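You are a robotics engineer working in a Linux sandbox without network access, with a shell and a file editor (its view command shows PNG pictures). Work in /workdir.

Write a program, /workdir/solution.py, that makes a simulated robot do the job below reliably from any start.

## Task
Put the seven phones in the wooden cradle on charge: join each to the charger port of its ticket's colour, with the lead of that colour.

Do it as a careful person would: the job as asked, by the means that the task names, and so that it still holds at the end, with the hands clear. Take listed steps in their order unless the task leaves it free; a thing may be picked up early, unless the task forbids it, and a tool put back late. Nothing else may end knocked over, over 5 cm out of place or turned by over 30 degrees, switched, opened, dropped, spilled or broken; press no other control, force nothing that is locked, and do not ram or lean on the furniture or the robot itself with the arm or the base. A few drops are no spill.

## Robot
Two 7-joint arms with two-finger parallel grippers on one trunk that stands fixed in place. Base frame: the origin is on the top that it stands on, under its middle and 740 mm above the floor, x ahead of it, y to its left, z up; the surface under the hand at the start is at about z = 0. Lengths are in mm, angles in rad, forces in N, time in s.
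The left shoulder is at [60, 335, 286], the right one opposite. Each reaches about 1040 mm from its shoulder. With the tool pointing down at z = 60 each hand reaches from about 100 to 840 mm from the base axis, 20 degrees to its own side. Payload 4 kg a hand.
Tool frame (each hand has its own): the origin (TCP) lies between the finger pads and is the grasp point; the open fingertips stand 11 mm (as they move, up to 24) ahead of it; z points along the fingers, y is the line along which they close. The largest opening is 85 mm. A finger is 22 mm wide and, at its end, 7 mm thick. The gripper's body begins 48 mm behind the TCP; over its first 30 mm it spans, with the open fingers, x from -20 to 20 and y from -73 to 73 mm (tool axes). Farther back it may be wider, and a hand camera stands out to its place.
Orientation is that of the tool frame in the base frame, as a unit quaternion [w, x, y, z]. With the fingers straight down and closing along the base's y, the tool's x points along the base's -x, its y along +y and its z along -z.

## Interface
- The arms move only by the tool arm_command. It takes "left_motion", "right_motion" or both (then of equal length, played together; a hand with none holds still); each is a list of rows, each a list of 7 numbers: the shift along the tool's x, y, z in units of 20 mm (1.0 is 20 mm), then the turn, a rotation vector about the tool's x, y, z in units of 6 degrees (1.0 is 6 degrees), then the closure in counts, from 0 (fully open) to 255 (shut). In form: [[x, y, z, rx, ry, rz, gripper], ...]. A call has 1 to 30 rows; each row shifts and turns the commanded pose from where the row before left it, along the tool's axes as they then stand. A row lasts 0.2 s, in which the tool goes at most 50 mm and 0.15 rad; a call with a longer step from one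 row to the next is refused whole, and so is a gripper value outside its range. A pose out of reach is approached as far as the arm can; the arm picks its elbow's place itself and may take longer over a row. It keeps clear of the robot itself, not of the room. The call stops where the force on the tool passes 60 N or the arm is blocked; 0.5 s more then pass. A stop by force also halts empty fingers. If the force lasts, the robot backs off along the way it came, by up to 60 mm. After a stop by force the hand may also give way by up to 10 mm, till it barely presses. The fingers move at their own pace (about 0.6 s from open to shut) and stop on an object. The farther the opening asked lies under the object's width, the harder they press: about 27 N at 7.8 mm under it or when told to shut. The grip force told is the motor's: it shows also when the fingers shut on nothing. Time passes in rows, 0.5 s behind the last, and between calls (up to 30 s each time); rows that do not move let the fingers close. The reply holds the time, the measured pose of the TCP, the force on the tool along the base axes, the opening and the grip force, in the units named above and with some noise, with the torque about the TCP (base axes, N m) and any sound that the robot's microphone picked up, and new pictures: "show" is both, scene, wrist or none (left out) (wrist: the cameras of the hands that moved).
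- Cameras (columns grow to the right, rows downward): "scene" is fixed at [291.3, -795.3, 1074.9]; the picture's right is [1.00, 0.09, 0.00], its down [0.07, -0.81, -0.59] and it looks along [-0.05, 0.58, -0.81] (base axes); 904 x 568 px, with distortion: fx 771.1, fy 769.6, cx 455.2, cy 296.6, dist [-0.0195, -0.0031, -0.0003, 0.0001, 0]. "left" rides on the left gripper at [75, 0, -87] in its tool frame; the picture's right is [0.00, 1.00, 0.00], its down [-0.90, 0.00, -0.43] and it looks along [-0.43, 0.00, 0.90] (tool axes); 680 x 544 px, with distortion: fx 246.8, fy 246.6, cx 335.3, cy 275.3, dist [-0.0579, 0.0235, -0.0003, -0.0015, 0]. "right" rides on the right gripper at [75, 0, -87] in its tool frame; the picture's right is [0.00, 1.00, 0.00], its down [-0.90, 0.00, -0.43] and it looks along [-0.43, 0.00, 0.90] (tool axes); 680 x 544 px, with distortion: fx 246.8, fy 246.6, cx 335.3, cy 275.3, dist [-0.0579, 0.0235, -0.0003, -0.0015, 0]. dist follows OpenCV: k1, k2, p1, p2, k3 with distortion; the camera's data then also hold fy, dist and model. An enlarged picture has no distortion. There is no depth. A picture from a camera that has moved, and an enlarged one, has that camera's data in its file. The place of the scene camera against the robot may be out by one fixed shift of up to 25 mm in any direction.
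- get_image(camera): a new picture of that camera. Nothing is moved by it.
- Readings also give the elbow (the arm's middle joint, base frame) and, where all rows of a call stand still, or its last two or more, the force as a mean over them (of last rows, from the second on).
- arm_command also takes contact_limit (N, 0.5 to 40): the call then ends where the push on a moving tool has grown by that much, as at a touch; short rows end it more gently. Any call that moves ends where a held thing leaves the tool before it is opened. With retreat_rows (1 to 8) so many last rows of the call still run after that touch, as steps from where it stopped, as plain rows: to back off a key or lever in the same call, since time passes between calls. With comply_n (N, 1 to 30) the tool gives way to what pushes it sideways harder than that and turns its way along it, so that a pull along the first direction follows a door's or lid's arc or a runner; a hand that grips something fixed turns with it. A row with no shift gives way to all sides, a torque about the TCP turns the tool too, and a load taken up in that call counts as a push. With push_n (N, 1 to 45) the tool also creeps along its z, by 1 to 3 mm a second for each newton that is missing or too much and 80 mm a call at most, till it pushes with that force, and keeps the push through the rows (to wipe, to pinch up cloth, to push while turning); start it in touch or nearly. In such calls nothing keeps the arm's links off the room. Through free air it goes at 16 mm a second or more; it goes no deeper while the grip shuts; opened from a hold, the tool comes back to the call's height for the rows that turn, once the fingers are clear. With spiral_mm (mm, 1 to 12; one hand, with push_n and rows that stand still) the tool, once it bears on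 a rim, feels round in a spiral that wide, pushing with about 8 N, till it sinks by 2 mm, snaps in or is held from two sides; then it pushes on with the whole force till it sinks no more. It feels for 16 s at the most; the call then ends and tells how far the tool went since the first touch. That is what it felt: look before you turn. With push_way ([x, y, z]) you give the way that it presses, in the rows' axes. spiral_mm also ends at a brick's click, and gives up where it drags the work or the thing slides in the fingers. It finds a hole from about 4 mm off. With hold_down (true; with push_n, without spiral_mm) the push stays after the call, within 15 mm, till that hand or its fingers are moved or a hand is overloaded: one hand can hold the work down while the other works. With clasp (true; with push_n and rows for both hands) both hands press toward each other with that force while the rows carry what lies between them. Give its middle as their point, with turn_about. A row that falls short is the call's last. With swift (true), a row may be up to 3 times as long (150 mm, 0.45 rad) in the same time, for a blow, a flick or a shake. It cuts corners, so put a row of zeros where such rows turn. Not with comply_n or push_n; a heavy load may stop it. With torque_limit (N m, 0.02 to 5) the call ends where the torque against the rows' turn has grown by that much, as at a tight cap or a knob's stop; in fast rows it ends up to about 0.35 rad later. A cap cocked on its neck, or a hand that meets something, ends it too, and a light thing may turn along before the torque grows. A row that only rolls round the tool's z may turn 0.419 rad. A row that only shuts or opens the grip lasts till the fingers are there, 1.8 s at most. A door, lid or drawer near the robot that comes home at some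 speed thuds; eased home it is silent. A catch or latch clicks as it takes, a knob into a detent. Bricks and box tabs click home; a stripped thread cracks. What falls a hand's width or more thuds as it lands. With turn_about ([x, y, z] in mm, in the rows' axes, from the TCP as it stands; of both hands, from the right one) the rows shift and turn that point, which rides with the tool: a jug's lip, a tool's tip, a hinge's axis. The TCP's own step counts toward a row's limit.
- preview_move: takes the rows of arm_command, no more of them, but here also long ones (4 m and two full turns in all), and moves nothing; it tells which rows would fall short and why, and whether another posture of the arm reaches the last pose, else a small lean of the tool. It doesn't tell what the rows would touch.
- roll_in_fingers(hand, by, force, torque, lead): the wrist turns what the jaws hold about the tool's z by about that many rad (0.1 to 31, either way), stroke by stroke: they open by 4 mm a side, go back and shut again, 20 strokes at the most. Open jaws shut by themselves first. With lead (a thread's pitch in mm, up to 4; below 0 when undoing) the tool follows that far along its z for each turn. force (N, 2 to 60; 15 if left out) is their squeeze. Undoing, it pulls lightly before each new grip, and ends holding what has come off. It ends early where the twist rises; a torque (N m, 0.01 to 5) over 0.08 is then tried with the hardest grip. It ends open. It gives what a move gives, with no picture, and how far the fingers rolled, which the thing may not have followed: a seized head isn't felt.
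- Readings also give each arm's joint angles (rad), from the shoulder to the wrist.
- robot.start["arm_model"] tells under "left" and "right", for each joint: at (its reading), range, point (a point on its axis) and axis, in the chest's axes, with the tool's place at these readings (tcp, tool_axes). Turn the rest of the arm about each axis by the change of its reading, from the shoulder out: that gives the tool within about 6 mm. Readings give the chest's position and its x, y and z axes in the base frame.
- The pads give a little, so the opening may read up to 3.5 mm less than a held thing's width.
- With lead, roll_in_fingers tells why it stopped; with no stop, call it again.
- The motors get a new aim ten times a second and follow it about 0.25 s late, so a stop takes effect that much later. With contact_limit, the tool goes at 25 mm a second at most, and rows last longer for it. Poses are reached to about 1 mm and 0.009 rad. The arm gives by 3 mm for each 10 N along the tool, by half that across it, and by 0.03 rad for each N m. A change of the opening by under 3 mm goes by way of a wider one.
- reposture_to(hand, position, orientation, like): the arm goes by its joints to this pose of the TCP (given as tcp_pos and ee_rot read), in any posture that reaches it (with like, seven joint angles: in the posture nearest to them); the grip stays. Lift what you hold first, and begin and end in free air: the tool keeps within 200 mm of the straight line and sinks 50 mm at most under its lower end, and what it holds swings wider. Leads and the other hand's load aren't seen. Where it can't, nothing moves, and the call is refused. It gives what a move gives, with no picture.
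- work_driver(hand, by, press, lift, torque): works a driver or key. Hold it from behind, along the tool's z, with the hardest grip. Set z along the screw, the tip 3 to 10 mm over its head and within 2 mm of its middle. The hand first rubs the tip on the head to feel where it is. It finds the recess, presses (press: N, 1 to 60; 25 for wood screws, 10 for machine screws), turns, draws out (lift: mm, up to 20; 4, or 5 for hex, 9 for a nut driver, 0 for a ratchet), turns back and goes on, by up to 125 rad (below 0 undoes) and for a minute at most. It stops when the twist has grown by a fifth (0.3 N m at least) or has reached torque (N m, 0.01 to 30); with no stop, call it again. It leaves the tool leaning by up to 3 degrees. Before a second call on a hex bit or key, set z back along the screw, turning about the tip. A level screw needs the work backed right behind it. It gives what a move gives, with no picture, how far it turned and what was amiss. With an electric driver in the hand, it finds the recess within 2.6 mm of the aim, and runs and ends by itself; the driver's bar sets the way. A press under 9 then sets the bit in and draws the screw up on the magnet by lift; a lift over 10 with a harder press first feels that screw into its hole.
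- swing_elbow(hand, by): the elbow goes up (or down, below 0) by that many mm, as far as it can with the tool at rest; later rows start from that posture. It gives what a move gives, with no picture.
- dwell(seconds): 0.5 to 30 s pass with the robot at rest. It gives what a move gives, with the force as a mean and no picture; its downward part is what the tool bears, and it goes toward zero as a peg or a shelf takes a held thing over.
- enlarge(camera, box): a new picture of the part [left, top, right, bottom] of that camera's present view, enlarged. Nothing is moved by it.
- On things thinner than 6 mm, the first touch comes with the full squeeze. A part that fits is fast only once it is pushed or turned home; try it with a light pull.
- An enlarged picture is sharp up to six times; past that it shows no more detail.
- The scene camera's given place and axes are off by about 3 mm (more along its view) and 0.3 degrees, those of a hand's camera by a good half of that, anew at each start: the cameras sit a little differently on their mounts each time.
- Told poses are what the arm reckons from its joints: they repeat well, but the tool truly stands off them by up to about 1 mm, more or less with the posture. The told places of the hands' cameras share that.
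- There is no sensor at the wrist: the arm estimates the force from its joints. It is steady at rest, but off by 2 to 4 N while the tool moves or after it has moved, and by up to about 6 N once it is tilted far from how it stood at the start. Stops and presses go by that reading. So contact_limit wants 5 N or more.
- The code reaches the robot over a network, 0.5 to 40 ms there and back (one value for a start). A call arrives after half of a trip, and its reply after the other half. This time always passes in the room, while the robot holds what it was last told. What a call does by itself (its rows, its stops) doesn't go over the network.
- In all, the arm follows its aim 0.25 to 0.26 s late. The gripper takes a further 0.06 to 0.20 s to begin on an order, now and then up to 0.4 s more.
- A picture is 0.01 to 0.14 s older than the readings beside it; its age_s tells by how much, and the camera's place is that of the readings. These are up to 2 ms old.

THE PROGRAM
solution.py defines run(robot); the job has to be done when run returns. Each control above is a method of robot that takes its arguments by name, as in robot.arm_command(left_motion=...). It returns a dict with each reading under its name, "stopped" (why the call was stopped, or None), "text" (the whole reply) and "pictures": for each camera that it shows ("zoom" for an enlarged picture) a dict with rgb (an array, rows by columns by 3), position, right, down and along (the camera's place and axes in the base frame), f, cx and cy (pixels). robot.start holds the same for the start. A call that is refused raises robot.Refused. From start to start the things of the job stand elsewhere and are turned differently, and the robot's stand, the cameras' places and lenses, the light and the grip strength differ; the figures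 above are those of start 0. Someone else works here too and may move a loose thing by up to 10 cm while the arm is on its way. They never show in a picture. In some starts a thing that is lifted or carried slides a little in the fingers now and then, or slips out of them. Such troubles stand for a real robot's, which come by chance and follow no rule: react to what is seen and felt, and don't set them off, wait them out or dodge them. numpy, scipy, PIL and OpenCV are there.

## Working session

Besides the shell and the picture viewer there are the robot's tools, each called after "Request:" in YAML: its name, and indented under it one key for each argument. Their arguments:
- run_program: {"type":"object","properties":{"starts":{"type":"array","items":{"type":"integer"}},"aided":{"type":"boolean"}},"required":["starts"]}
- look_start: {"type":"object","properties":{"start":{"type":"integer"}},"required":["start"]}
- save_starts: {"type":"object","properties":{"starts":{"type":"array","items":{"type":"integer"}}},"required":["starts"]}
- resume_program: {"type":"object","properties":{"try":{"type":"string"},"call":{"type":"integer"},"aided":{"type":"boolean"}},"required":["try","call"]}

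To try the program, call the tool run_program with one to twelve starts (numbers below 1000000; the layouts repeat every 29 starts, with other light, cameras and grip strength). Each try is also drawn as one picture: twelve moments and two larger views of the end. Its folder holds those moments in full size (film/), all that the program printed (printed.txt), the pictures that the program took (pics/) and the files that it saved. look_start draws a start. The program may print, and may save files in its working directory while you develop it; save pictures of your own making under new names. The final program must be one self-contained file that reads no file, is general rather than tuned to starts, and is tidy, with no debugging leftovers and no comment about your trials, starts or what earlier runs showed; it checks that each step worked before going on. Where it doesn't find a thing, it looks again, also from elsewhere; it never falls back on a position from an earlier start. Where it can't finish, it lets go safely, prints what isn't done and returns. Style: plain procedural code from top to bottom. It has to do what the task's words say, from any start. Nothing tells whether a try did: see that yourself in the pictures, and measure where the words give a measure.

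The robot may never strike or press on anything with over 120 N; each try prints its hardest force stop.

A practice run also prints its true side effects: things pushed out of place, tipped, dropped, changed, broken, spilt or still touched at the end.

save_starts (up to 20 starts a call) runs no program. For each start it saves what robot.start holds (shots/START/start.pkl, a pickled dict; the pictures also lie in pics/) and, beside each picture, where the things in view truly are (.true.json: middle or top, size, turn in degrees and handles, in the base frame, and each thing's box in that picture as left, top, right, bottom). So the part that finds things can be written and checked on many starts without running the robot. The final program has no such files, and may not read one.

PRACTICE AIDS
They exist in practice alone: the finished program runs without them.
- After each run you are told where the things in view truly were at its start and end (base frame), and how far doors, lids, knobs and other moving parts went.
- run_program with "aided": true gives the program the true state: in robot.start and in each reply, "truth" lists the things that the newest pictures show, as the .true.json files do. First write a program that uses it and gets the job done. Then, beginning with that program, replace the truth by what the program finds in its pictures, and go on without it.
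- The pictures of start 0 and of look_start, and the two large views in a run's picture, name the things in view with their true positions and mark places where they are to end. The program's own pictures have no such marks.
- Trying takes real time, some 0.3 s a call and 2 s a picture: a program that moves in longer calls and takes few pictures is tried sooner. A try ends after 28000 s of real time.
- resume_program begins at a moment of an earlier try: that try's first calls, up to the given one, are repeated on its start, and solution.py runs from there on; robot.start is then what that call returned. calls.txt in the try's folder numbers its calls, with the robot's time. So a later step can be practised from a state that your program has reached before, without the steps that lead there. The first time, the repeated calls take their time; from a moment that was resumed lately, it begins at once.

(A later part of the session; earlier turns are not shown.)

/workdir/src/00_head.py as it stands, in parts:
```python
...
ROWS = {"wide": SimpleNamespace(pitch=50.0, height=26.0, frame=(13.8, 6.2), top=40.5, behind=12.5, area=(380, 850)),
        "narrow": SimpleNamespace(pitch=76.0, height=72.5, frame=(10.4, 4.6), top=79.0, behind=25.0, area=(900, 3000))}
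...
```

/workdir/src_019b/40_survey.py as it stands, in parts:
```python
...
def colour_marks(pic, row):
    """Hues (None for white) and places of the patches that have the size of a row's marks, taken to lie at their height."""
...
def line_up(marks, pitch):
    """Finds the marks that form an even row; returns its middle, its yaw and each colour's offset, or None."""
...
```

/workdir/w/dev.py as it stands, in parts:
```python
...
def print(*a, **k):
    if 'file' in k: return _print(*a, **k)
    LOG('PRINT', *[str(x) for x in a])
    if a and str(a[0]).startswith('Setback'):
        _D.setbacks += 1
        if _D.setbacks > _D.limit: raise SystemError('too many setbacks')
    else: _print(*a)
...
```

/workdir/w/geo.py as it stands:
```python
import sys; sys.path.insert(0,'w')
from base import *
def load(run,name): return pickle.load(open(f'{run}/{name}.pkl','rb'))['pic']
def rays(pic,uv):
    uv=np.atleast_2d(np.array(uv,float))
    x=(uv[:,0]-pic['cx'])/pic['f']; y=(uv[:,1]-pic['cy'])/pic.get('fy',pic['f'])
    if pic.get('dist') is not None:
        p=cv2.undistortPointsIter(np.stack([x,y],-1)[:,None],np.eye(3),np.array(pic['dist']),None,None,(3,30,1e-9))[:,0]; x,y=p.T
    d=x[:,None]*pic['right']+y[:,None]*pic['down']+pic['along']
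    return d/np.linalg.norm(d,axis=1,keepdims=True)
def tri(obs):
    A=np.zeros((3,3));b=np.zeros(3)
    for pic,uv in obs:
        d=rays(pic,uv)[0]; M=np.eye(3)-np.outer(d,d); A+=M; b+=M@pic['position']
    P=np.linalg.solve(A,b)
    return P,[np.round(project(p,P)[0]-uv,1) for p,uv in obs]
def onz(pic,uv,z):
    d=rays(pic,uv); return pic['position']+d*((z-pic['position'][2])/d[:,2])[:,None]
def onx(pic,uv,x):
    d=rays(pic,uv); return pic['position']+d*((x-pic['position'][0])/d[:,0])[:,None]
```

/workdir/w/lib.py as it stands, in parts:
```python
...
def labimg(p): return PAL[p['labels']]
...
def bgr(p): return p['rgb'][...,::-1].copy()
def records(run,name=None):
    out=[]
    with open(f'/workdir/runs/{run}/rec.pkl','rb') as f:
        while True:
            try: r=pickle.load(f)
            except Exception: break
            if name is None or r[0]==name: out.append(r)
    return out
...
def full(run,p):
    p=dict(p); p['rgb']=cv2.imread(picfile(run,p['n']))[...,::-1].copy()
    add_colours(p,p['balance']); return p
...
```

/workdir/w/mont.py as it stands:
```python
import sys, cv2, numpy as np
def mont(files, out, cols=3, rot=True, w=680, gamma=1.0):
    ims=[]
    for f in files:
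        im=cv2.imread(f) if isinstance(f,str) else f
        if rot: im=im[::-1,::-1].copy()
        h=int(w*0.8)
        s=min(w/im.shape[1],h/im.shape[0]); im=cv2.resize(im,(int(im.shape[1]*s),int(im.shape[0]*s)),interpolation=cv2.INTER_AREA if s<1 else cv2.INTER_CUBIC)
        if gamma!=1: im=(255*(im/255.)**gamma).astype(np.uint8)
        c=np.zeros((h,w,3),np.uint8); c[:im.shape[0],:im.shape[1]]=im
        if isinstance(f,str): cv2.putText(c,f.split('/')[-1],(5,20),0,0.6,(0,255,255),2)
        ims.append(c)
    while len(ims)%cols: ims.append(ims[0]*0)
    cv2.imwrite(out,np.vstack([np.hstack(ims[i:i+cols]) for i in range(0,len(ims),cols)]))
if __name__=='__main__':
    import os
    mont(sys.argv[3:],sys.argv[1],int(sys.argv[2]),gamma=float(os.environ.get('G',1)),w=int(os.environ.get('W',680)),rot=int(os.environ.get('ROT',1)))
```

Request:
run_program:
  starts: [0,1,3,4,5,7]

```text
start 0: the program ran to its end; ended at 369 s after 210 calls; force stops 0; side effects: none; picture: runs/020_start0/film.png
truly, at the start (base frame, mm): blue charging lead middle [214.0, 42.0, 3.0]; blue wide plug middle [305.0, 76.0, 4.0], turned -81.0 degrees; blue narrow plug middle [310.0, 37.0, 4.0], turned -81.0 degrees; yellow charging lead middle [223.0, 264.0, 2.0]; yellow wide plug middle [315.0, 231.0, 4.0], turned -122.0 degrees; yellow narrow plug middle [293.0, 198.0, 4.0], turned -122.0 degrees; red charging lead middle [276.0, 129.0, 2.0]; red wide plug middle [370.0, 156.0, 4.0], turned -86.0 degrees; red narrow plug middle [372.0, 116.0, 4.0], turned -86.0 degrees; white charging lead middle [263.0, -84.0, 2.0]; white wide plug middle [360.0, -77.0, 4.0], turned -98.0 degrees; white narrow plug middle [353.0, -116.0, 4.0], turned -98.0 degrees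; green charging lead middle [248.0, -165.0, 2.0]; green wide plug middle [345.0, -153.0, 4.0], turned -95.0 degrees; green narrow plug middle [340.0, -193.0, 4.0], turned -95.0 degrees; purple charging lead middle [285.0, 39.0, 2.0]
truly, at the end (base frame, mm): blue charging lead middle [214.0, 42.0, 3.0]; blue wide plug middle [305.0, 76.0, 4.0], turned -81.0 degrees; blue narrow plug middle [310.0, 37.0, 4.0], turned -81.0 degrees; yellow charging lead middle [474.0, 357.0, 21.0]; yellow wide plug middle [408.0, 429.0, 9.0], turned -56.0 degrees; yellow narrow plug middle [456.0, 447.0, 11.0], turned 100.0 degrees; red charging lead middle [276.0, 129.0, 2.0]; red wide plug middle [370.0, 156.0, 4.0], turned -86.0 degrees; red narrow plug middle [372.0, 116.0, 4.0], turned -86.0 degrees; white charging lead middle [263.0, -84.0, 2.0]; white wide plug middle [360.0, -77.0, 4.0], turned -98.0 degrees; white narrow plug middle [353.0, -116.0, 4.0], turned -98.0 degrees; green charging lead middle [248.0, -165.0, 2.0]; green wide plug middle [345.0, -153.0, 4.0], turned -95.0 degrees; green narrow plug middle [340.0, -193.0, 4.0], turned -95.0 degrees; purple charging lead middle [285.0, 39.0, 2.0]

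start 1: the program ran to its end; ended at 344 s after 199 calls; force stops 0; side effects: none; picture: runs/020_start1/film.png
truly, at the start (base frame, mm): blue charging lead middle [231.0, 171.0, 2.0]; blue wide plug middle [328.0, 174.0, 4.0], turned -100.0 degrees; blue narrow plug middle [323.0, 151.0, 4.0], turned -89.0 degrees; yellow charging lead middle [241.0, 295.0, 2.0]; yellow wide plug middle [328.0, 339.0, 4.0], turned -74.0 degrees; yellow narrow plug middle [337.0, 301.0, 4.0], turned -74.0 degrees; red charging lead middle [179.0, 224.0, 2.0]; red wide plug middle [271.0, 257.0, 4.0], turned -81.0 degrees; red narrow plug middle [276.0, 217.0, 4.0], turned -83.0 degrees; white charging lead middle [266.0, -14.0, 2.0]; white wide plug middle [357.0, 23.0, 4.0], turned -80.0 degrees; white narrow plug middle [363.0, -17.0, 4.0], turned -80.0 degrees; green charging lead middle [213.0, -78.0, 2.0]; green wide plug middle [308.0, -58.0, 4.0], turned -90.0 degrees; green narrow plug middle [307.0, -98.0, 4.0], turned -90.0 degrees; purple charging lead middle [281.0, 110.0, 2.0]
truly, at the end (base frame, mm): blue charging lead middle [231.0, 171.0, 2.0]; blue wide plug middle [328.0, 174.0, 4.0], turned -100.0 degrees; blue narrow plug middle [323.0, 151.0, 4.0], turned -89.0 degrees; yellow charging lead middle [474.0, 462.0, 19.0]; yellow wide plug middle [400.0, 533.0, 9.0], turned 30.0 degrees; yellow narrow plug middle [460.0, 553.0, 11.0], turned 56.0 degrees; red charging lead middle [179.0, 224.0, 2.0]; red wide plug middle [271.0, 257.0, 4.0], turned -81.0 degrees; red narrow plug middle [276.0, 217.0, 4.0], turned -83.0 degrees; white charging lead middle [266.0, -14.0, 2.0]; white wide plug middle [357.0, 23.0, 4.0], turned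 -80.0 degrees; white narrow plug middle [363.0, -17.0, 4.0], turned -80.0 degrees; green charging lead middle [213.0, -78.0, 2.0]; green wide plug middle [308.0, -58.0, 4.0], turned -90.0 degrees; green narrow plug middle [307.0, -98.0, 4.0], turned -90.0 degrees; purple charging lead middle [281.0, 110.0, 2.0]

start 3: the program ran to its end; ended at 371 s after 209 calls; force stops 0; side effects: none; picture: runs/020_start3/film.png
truly, at the start (base frame, mm): blue charging lead middle [217.0, 124.0, 2.0]; blue wide plug middle [315.0, 125.0, 4.0], turned -101.0 degrees; blue narrow plug middle [306.0, 86.0, 4.0], turned -101.0 degrees; yellow charging lead middle [255.0, 251.0, 2.0]; yellow wide plug middle [348.0, 281.0, 4.0], turned -84.0 degrees; yellow narrow plug middle [351.0, 241.0, 4.0], turned -84.0 degrees; red charging lead middle [234.0, 190.0, 2.0]; red wide plug middle [331.0, 201.0, 4.0], turned -95.0 degrees; red narrow plug middle [326.0, 161.0, 4.0], turned -95.0 degrees; white charging lead middle [255.0, -62.0, 2.0]; white wide plug middle [346.0, -27.0, 4.0], turned -81.0 degrees; white narrow plug middle [351.0, -67.0, 4.0], turned -81.0 degrees; green charging lead middle [250.0, -120.0, 2.0]; green wide plug middle [347.0, -102.0, 4.0], turned -90.0 degrees; green narrow plug middle [343.0, -142.0, 4.0], turned -92.0 degrees; purple charging lead middle [250.0, 30.0, 2.0]
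truly, at the end (base frame, mm): blue charging lead middle [217.0, 124.0, 2.0]; blue wide plug middle [315.0, 125.0, 4.0], turned -101.0 degrees; blue narrow plug middle [306.0, 86.0, 4.0], turned -101.0 degrees; yellow charging lead middle [475.0, 409.0, 21.0]; yellow wide plug middle [387.0, 460.0, 8.0], turned -38.0 degrees; yellow narrow plug middle [457.0, 500.0, 11.0], turned 100.0 degrees; red charging lead middle [234.0, 190.0, 2.0]; red wide plug middle [331.0, 201.0, 4.0], turned -95.0 degrees; red narrow plug middle [326.0, 161.0, 4.0], turned -95.0 degrees; white charging lead middle [255.0, -62.0, 2.0]; white wide plug middle [346.0, -27.0, 4.0], turned -81.0 degrees; white narrow plug middle [351.0, -67.0, 4.0], turned -81.0 degrees; green charging lead middle [250.0, -120.0, 2.0]; green wide plug middle [347.0, -102.0, 4.0], turned -90.0 degrees; green narrow plug middle [343.0, -142.0, 4.0], turned -92.0 degrees; purple charging lead middle [250.0, 30.0, 2.0]

start 4: the program ran to its end; ended at 384 s after 209 calls; force stops 0; side effects: none; picture: runs/020_start4/film.png
truly, at the start (base frame, mm): blue charging lead middle [226.0, 36.0, 2.0]; blue wide plug middle [316.0, 73.0, 4.0], turned -79.0 degrees; blue narrow plug middle [323.0, 33.0, 4.0], turned -79.0 degrees; yellow charging lead middle [251.0, 237.0, 3.0]; yellow wide plug middle [342.0, 273.0, 4.0], turned -80.0 degrees; yellow narrow plug middle [346.0, 233.0, 4.0], turned -79.0 degrees; red charging lead middle [206.0, 192.0, 3.0]; red wide plug middle [299.0, 168.0, 5.0], turned -117.0 degrees; red narrow plug middle [282.0, 131.0, 4.0], turned -116.0 degrees; white charging lead middle [219.0, -79.0, 2.0]; white wide plug middle [317.0, -74.0, 4.0],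 turned -98.0 degrees; white narrow plug middle [310.0, -113.0, 4.0], turned -98.0 degrees; green charging lead middle [151.0, -197.0, 2.0]; green wide plug middle [239.0, -155.0, 4.0], turned -77.0 degrees; green narrow plug middle [247.0, -195.0, 4.0], turned -77.0 degrees; purple charging lead middle [200.0, -20.0, 2.0]
truly, at the end (base frame, mm): blue charging lead middle [226.0, 36.0, 2.0]; blue wide plug middle [316.0, 73.0, 4.0], turned -79.0 degrees; blue narrow plug middle [323.0, 33.0, 4.0], turned -79.0 degrees; yellow charging lead middle [450.0, 373.0, 6.0]; yellow wide plug middle [346.0, 409.0, 7.0], turned 54.0 degrees; yellow narrow plug middle [410.0, 457.0, 7.0], turned 57.0 degrees; red charging lead middle [272.0, 260.0, 2.0]; red wide plug middle [312.0, 176.0, 4.0], turned -168.0 degrees; red narrow plug middle [284.0, 163.0, 4.0], turned -164.0 degrees; white charging lead middle [219.0, -79.0, 2.0]; white wide plug middle [317.0, -74.0, 4.0], turned -98.0 degrees; white narrow plug middle [310.0, -113.0, 4.0], turned -98.0 degrees; green charging lead middle [151.0, -197.0, 2.0]; green wide plug middle [239.0, -155.0, 4.0], turned -77.0 degrees; purple charging lead middle [200.0, -20.0, 2.0]; purple wide plug middle [295.0, 0.0, 4.0], turned -90.0 degrees

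start 5: the program ran to its end; ended at 382 s after 209 calls; force stops 0; side effects: none; picture: runs/020_start5/film.png
truly, at the start (base frame, mm): blue charging lead middle [221.0, 10.0, 2.0]; blue wide plug middle [317.0, 27.0, 4.0], turned -91.0 degrees; blue narrow plug middle [315.0, -13.0, 4.0], turned -91.0 degrees; yellow charging lead middle [168.0, 109.0, 3.0]; yellow wide plug middle [241.0, 175.0, 4.0], turned -58.0 degrees; yellow narrow plug middle [259.0, 141.0, 4.0], turned -59.0 degrees; red charging lead middle [163.0, 54.0, 2.0]; red wide plug middle [251.0, 94.0, 4.0], turned -75.0 degrees; red narrow plug middle [260.0, 57.0, 4.0], turned -77.0 degrees; white charging lead middle [197.0, -148.0, 2.0]; white wide plug middle [292.0, -124.0, 4.0], turned -88.0 degrees; white narrow plug middle [292.0, -164.0, 4.0], turned -88.0 degrees; green charging lead middle [172.0, -235.0, 2.0]; green wide plug middle [265.0, -205.0, 4.0], turned -84.0 degrees; green narrow plug middle [268.0, -245.0, 4.0], turned -84.0 degrees; purple charging lead middle [193.0, -76.0, 2.0]
truly, at the end (base frame, mm): blue charging lead middle [221.0, 10.0, 2.0]; blue wide plug middle [317.0, 27.0, 4.0], turned -91.0 degrees; blue narrow plug middle [315.0, -13.0, 4.0], turned -91.0 degrees; yellow charging lead middle [414.0, 309.0, 21.0]; yellow wide plug middle [319.0, 354.0, 9.0], turned -10.0 degrees; yellow narrow plug middle [406.0, 405.0, 11.0], turned 85.0 degrees; red charging lead middle [163.0, 54.0, 2.0]; red wide plug middle [251.0, 94.0, 4.0], turned -75.0 degrees; red narrow plug middle [260.0, 57.0, 4.0], turned -77.0 degrees; white charging lead middle [197.0, -148.0, 2.0]; white wide plug middle [292.0, -124.0, 4.0], turned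 -88.0 degrees; white narrow plug middle [292.0, -164.0, 4.0], turned -88.0 degrees; green charging lead middle [172.0, -235.0, 2.0]; green wide plug middle [265.0, -205.0, 4.0], turned -84.0 degrees; green narrow plug middle [268.0, -245.0, 4.0], turned -84.0 degrees; purple charging lead middle [193.0, -76.0, 2.0]

start 7: the program ran to its end; ended at 308 s after 184 calls; force stops 0; side effects: none; picture: runs/020_start7/film.png
truly, at the start (base frame, mm): blue charging lead middle [234.0, 1.0, 2.0]; blue wide plug middle [330.0, 23.0, 4.0], turned -89.0 degrees; blue narrow plug middle [329.0, -17.0, 4.0], turned -89.0 degrees; yellow charging lead middle [266.0, 114.0, 3.0]; yellow wide plug middle [331.0, 187.0, 4.0], turned -54.0 degrees; yellow narrow plug middle [353.0, 154.0, 4.0], turned -53.0 degrees; red charging lead middle [249.0, 89.0, 4.0]; red wide plug middle [344.0, 76.0, 5.0], turned -108.0 degrees; red narrow plug middle [338.0, 60.0, 4.0], turned -98.0 degrees; white charging lead middle [198.0, -150.0, 2.0]; white wide plug middle [295.0, -138.0, 4.0], turned -95.0 degrees; white narrow plug middle [290.0, -178.0, 4.0], turned -95.0 degrees; green charging lead middle [279.0, -211.0, 2.0]; green wide plug middle [364.0, -161.0, 4.0], turned -79.0 degrees; green narrow plug middle [371.0, -200.0, 4.0], turned -79.0 degrees; purple charging lead middle [265.0, -88.0, 2.0]
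truly, at the end (base frame, mm): blue charging lead middle [234.0, 1.0, 2.0]; blue wide plug middle [330.0, 23.0, 4.0], turned -89.0 degrees; blue narrow plug middle [329.0, -17.0, 4.0], turned -89.0 degrees; yellow charging lead middle [475.0, 314.0, 2.0]; yellow wide plug middle [379.0, 366.0, 4.0], turned 40.0 degrees; yellow narrow plug middle [463.0, 415.0, 4.0], turned 32.0 degrees; red charging lead middle [250.0, 92.0, 2.0]; red wide plug middle [345.0, 77.0, 4.0], turned -110.0 degrees; red narrow plug middle [339.0, 60.0, 4.0], turned -99.0 degrees; white charging lead middle [198.0, -150.0, 2.0]; white wide plug middle [295.0, -138.0, 4.0], turned -95.0 degrees; white narrow plug middle [290.0, -178.0, 4.0], turned -95.0 degrees; green charging lead middle [279.0, -211.0, 2.0]; green wide plug middle [364.0, -161.0, 4.0], turned -79.0 degrees; green narrow plug middle [371.0, -200.0, 4.0], turned -79.0 degrees; purple charging lead middle [265.0, -88.0, 2.0]
```

```bash
cd /workdir; for s in 0 1 3 4 5 7; do echo == $s; grep -hE "MODE|LANDED|picked|PRINT|ELBOW" runs/020_start$s/log.txt | sed 's/  */ /g; s/ t[0-9]* / /' | awk '/MODE/{printf "\n%s %s %s: ",$3,$4,$5; next} {sub(/yellow /,""); printf "%s ; ", substr($0,1,100)}'; echo; done
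```

```text
== 0

body wide 0: #34 picked w 16.00 ; #48 LANDED wide [3. 0.] yaw -6 s1.00 narrow [-11. -55.] yaw -12 s1.00 ; 
pinch wide 60.00: #49 ELBOW arm_command rel 487 [239.9 467.1 641. ] [486.5 481.7 136.6] j7 1.77  ; #50 ELBOW swing_elbow rel 464 [246.9 444.1 645.3] [486.9 481.4 137.1] j7 1.87 () ; #58 picked w 3.10 ; #72 LANDED wide [36. -2.] yaw -6 s1.00 narrow [ 15. -64.] yaw -18 s1.00 ; 
pinch wide -60.00: #81 picked w 3.10 ; #95 LANDED wide [34. 0.] yaw -6 s1.00 narrow [ 3. 75.] yaw 48 s1.00 ; 
body wide 0: #104 picked w 16.00 ; #118 LANDED wide [ 3. -1.] yaw -6 s1.00 narrow [ -1. -30.] yaw 6 s1.00 ; 
pinch wide 60.00: #127 picked w 3.10 ; #141 LANDED wide [32. -2.] yaw -12 s1.00 narrow [ -1. -80.] yaw -30 s1.00 ; 
pinch narrow -60.00: #150 picked w 3.10 ; #164 LANDED narrow [-10. 75.] yaw 42 s0.93 narrow [25. 3.] yaw 18 s0.88 ; 
pinch narrow 60.00: #173 picked w 2.80 ; #187 LANDED wide [31. -5.] yaw -12 s1.00 narrow [ -1. -70.] yaw -18 s1.00 ; 
pinch narrow -60.00: #196 picked w 3.10 ; #210 LANDED narrow [ 2. 51.] yaw 30 s0.96 narrow [22. 3.] yaw 18 s0.82 ; 
== 1

body wide 0: #34 picked w 16.00 ; #48 LANDED wide [4. 3.] yaw -6 s1.00 narrow [-11. -49.] yaw -12 s1.00 ; 
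pinch wide 60.00: #57 picked w 3.20 ; #71 LANDED wide [33. -1.] yaw -12 s1.00 narrow [ 5. -67.] yaw -24 s1.00 ; 
pinch wide -60.00: #80 picked w 3.20 ; #94 LANDED narrow [39. 2.] yaw 6 s0.94 narrow [14. 71.] yaw 42 s0.83 ; 
body wide 0: #103 picked w 8.40 ; #117 LANDED narrow [4. 1.] yaw 0 s0.98 narrow [-4. 22.] yaw 6 s0.80 ; 
pinch wide 60.00: #127 PRINT Setback the grip on the lead missed ; #130 LANDED narrow [ 4. 73.] yaw 0 s0.97 narrow [-3. 95.] yaw 6 s0.90 ; 
pinch narrow -60.00: #139 picked w 2.40 ; #153 LANDED narrow [-4. 71.] yaw 42 s0.95 narrow [29. 5.] yaw 12 s0.82 ; 
pinch narrow 60.00: #162 picked w 2.80 ; #176 LANDED wide [32. -2.] yaw -6 s1.00 narrow [ -43. -108.] yaw -42 s1.00 ; 
pinch narrow -60.00: #185 picked w 3.20 ; #199 LANDED narrow [ 7. 63.] yaw 30 s1.00 narrow [28. 1.] yaw 30 s0.98 ; 
== 3

body wide 0: #34 picked w 15.90 ; #48 LANDED wide [2. 3.] yaw -6 s1.00 narrow [-13. -50.] yaw -12 s1.00 ; 
pinch wide 60.00: #57 picked w 3.20 ; #71 LANDED wide [42. 18.] yaw -18 s1.00 narrow [ 13. -66.] yaw -36 s1.00 ; 
pinch wide -60.00: #80 picked w 3.20 ; #94 LANDED wide [29. 1.] yaw -6 s1.00 narrow [ 2. 69.] yaw 48 s1.00 ; 
body wide 0: #103 picked w 15.90 ; #117 LANDED wide [1. 2.] yaw 0 s1.00 narrow [ -3. -28.] yaw 6 s1.00 ; 
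pinch wide 60.00: #126 picked w 3.20 ; #140 LANDED wide [35. -3.] yaw -12 s1.00 narrow [ -4. -77.] yaw -30 s1.00 ; 
pinch narrow -60.00: #149 picked w 3.20 ; #163 LANDED narrow [ 9. 50.] yaw 30 s0.96 narrow [22. 1.] yaw 12 s0.81 ; 
pinch narrow 60.00: #172 picked w 2.70 ; #186 LANDED wide [35. 14.] yaw -24 s1.00 narrow [ 4. -64.] yaw -30 s1.00 ; 
pinch narrow -60.00: #195 picked w 3.20 ; #209 LANDED narrow [-16. 79.] yaw 48 s0.95 narrow [24. 6.] yaw 24 s0.85 ; 
== 4

body wide 0: #34 picked w 16.00 ; #48 LANDED wide [2. 4.] yaw -6 s1.00 narrow [ -8. -38.] yaw 0 s1.00 ; 
pinch wide 90.00: #57 picked w 2.80 ; #71 LANDED wide [32. -2.] yaw -18 s1.00 narrow [-17. -90.] yaw -30 s1.00 ; 
pinch wide -90.00: #80 picked w 3.10 ; #94 LANDED wide [34. -5.] yaw 30 s1.00 narrow [-8. 80.] yaw 42 s1.00 ; 
body wide 0: #103 picked w 16.00 ; #117 LANDED wide [3. 2.] yaw 12 s1.00 narrow [-24. 81.] yaw 18 s1.00 ; 
pinch wide 90.00: #126 picked w 3.10 ; #140 LANDED wide [32. 15.] yaw -24 s1.00 narrow [ -7. -64.] yaw -36 s1.00 ; 
pinch narrow -90.00: #149 picked w 3.60 ; #163 LANDED wide [-11. 63.] yaw 42 s1.00 narrow [27. 0.] yaw 42 s1.00 ; 
pinch narrow 90.00: #172 picked w 3.10 ; #186 LANDED wide [-33. -74.] yaw -78 s1.00 narrow [24. 1.] yaw 6 s1.00 ; 
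pinch narrow -90.00: #195 picked w 2.50 ; #209 LANDED wide [-19. 67.] yaw 54 s1.00 narrow [30. 4.] yaw 60 s0.99 ; 
== 5

body wide 0: #34 picked w 15.90 ; #48 LANDED wide [2. 1.] yaw -6 s1.00 narrow [ -9. -55.] yaw -12 s1.00 ; 
pinch wide 90.00: #57 picked w 3.20 ; #71 LANDED wide [34. 0.] yaw -6 s1.00 narrow [ -7. -91.] yaw -30 s1.00 ; 
pinch wide -90.00: #80 picked w 3.20 ; #94 LANDED wide [32. 1.] yaw -12 s1.00 narrow [-11. 93.] yaw 54 s1.00 ; 
body wide 0: #103 picked w 15.90 ; #117 LANDED wide [-0. 1.] yaw -6 s1.00 narrow [ -4. -32.] yaw 6 s1.00 ; 
pinch wide 90.00: #126 picked w 3.60 ; #140 LANDED wide [30. -2.] yaw -12 s1.00 narrow [ -3. -79.] yaw -30 s1.00 ; 
pinch narrow -90.00: #149 picked w 3.20 ; #163 LANDED narrow [-15. 80.] yaw 48 s0.95 narrow [29. 4.] yaw 12 s0.84 ; 
pinch narrow 90.00: #172 picked w 2.80 ; #186 LANDED wide [31. -2.] yaw -12 s1.00 narrow [-17. -96.] yaw -30 s1.00 ; 
pinch narrow -90.00: #195 picked w 3.20 ; #209 LANDED narrow [-23. 94.] yaw 54 s0.98 narrow [28. 3.] yaw 18 s0.86 ; 
== 7

body wide 0: #34 picked w 16.00 ; #48 LANDED wide [2. 2.] yaw -6 s1.00 narrow [-16. -56.] yaw -12 s1.00 ; 
pinch wide 90.00: #57 picked w 3.20 ; #71 LANDED wide [31. -3.] yaw -12 s1.00 narrow [-18. -94.] yaw -36 s1.00 ; 
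pinch wide -90.00: #80 picked w 3.20 ; #94 LANDED narrow [38. 1.] yaw 12 s0.96 narrow [-10. 84.] yaw 54 s0.85 ; 
body wide 0: #103 picked w 8.50 ; #117 LANDED narrow [ 6. -2.] yaw 0 s0.87 narrow [-2. 19.] yaw 6 s0.80 ; 
pinch wide 90.00: #127 PRINT Setback the grip on the lead missed ; #130 LANDED narrow [ 5. 70.] yaw 0 s0.97 narrow [ 1. 91.] yaw 6 s0.87 ; 
pinch narrow -90.00: #139 picked w 2.30 ; #153 LANDED narrow [33. 4.] yaw 24 s0.99 narrow [-24. 90.] yaw 60 s0.85 ; 
pinch narrow 90.00: #159 PRINT Setback no grip ; #161 LANDED wide [43. 65.] yaw 42 s1.00 narrow [-15. 155.] yaw 54 s1.00 ; 
pinch narrow -90.00: #170 picked w 2.90 ; #184 LANDED wide [-13. 84.] yaw 42 s1.00 narrow [35. -1.] yaw 30 s1.00 ; 
```

```bash
cd /workdir; python w/v.py 7 020s0:72,95,118,141,164,187,210 020s4:72,94,117,140,163,186,209 020s1:71,94,117,130,153,176,199 020s7:71,94,117,130,153,161,184; python - <<'E'
import cv2; im=cv2.imread('/workdir/w/m.png'); print(im.shape)
E
```

```text
(820, 1799, 3)
```

View /workdir/w/m.png

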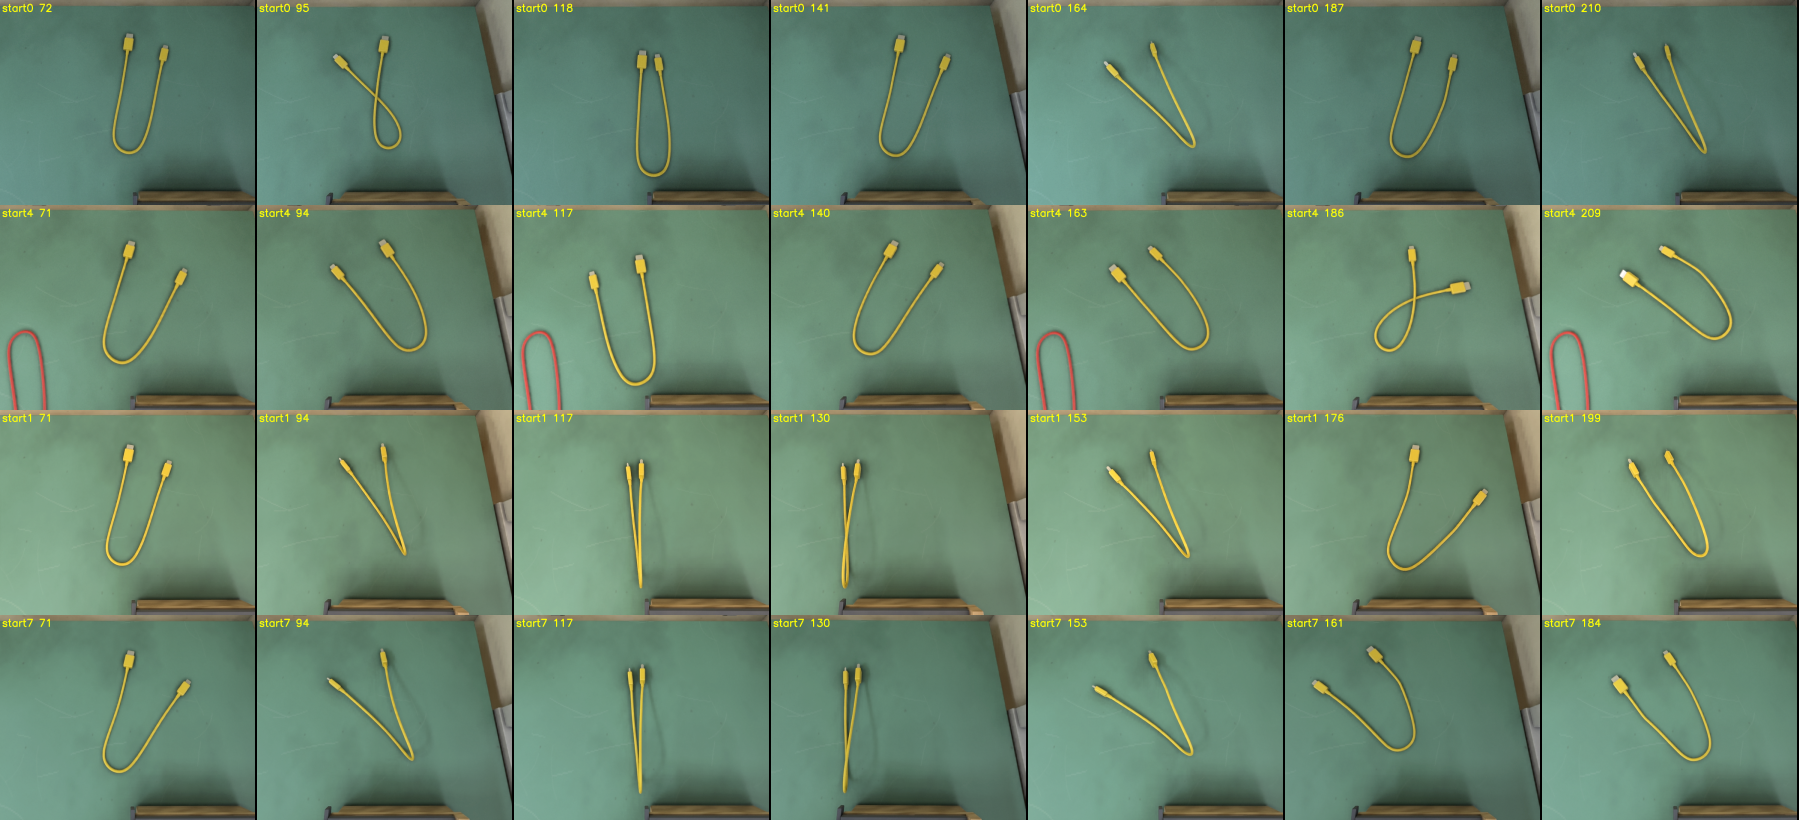

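```bash
cd /workdir/w; cat ../runs/019_start59/log.txt | cut -c1-160 | tail -8; cat > t_59.py <<'E'
from lib import *
run='019_start59'; R=records(run); P=[r[4] for r in R if r[0]=='pic']
marks={k:[] for k in ROWS}; L=[]
for i,p in enumerate(P[-8:]):
    pic=full(run,p)
    for k,row in ROWS.items():
        m=colour_marks(pic,row); marks[k]+=m
        if k=='narrow': print(p['n'],[(None if h is None else round(float(h)),pl[:2].round().tolist()) for h,pl in m])
    print('   ',{k:line_up(marks[k],row.pitch) is not None for k,row in ROWS.items()},p['balance'])
    if i<2: L+=[bgr(pic),labimg(pic)]
mont(L,'/workdir/w/m.png',2,w=680)
E
python t_59.py
```

```text
#4 t21  fit_fingers  = ([ 0.4  -0.15  2.6 ], 0.91)
#6 t23  fit_fingers  = ([ 2.17 -0.12 -3.92], 0.93)
#22 t44  END real 48.65 cpu 3.47
8 [(4, [493.0, 155.0]), (60, [494.0, 233.0]), (129, [493.0, 3.0]), (300, [494.0, -74.0]), (None, [507.0, 79.0]), (None, [518.0, -73.0]), (None, [587.0, 227.0]), (None, [588.0, 159.0]), (None, [623.0, 126.0])]
    {'wide': True, 'narrow': False} [0.97 1.   0.95]
10 [(4, [493.0, 157.0]), (33, [493.0, -147.0]), (62, [494.0, 228.0]), (129, [494.0, 5.0]), (275, [494.0, -71.0]), (None, [507.0, 81.0])]
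    {'wide': True, 'narrow': False} [0.95 1.   0.95]
12 [(4, [493.0, 155.0]), (60, [493.0, 234.0]), (60, [494.0, -149.0]), (130, [493.0, 4.0]), (212, [492.0, 308.0]), (300, [493.0, -73.0]), (None, [506.0, 79.0]), (None, [517.0, -73.0]), (None, [673.0, -132.0])]
    {'wide': True, 'narrow': True} [0.97 1.   0.95]
14 [(4, [494.0, 157.0]), (34, [493.0, -147.0]), (41, [617.0, -131.0]), (40, [618.0, 130.0]), (129, [494.0, 6.0]), (275, [494.0, -72.0]), (None, [499.0, -474.0]), (None, [507.0, 81.0])]
    {'wide': True, 'narrow': True} [0.95 1.   0.95]
16 []
    {'wide': True, 'narrow': True} [0.97 1.   0.95]
18 [(4, [496.0, 163.0]), (60, [498.0, 238.0]), (None, [581.0, 230.0])]
    {'wide': True, 'narrow': True} [0.95 1.   0.95]
20 [(4, [493.0, 155.0]), (60, [493.0, 234.0]), (129, [493.0, 4.0]), (216, [492.0, 308.0]), (274, [492.0, -73.0]), (None, [507.0, 80.0]), (None, [667.0, -184.0]), (None, [667.0, 366.0])]
    {'wide': True, 'narrow': True} [0.97 1.   0.95]
22 [(4, [493.0, 157.0]), (33, [493.0, -148.0]), (62, [494.0, 234.0]), (40, [617.0, 223.0]), (129, [493.0, 5.0]), (217, [493.0, 309.0]), (275, [493.0, -72.0]), (None, [363.0, -336.0]), (None, [506.0, 80.0])]
    {'wide': True, 'narrow': True} [0.95 1.   0.95]
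```

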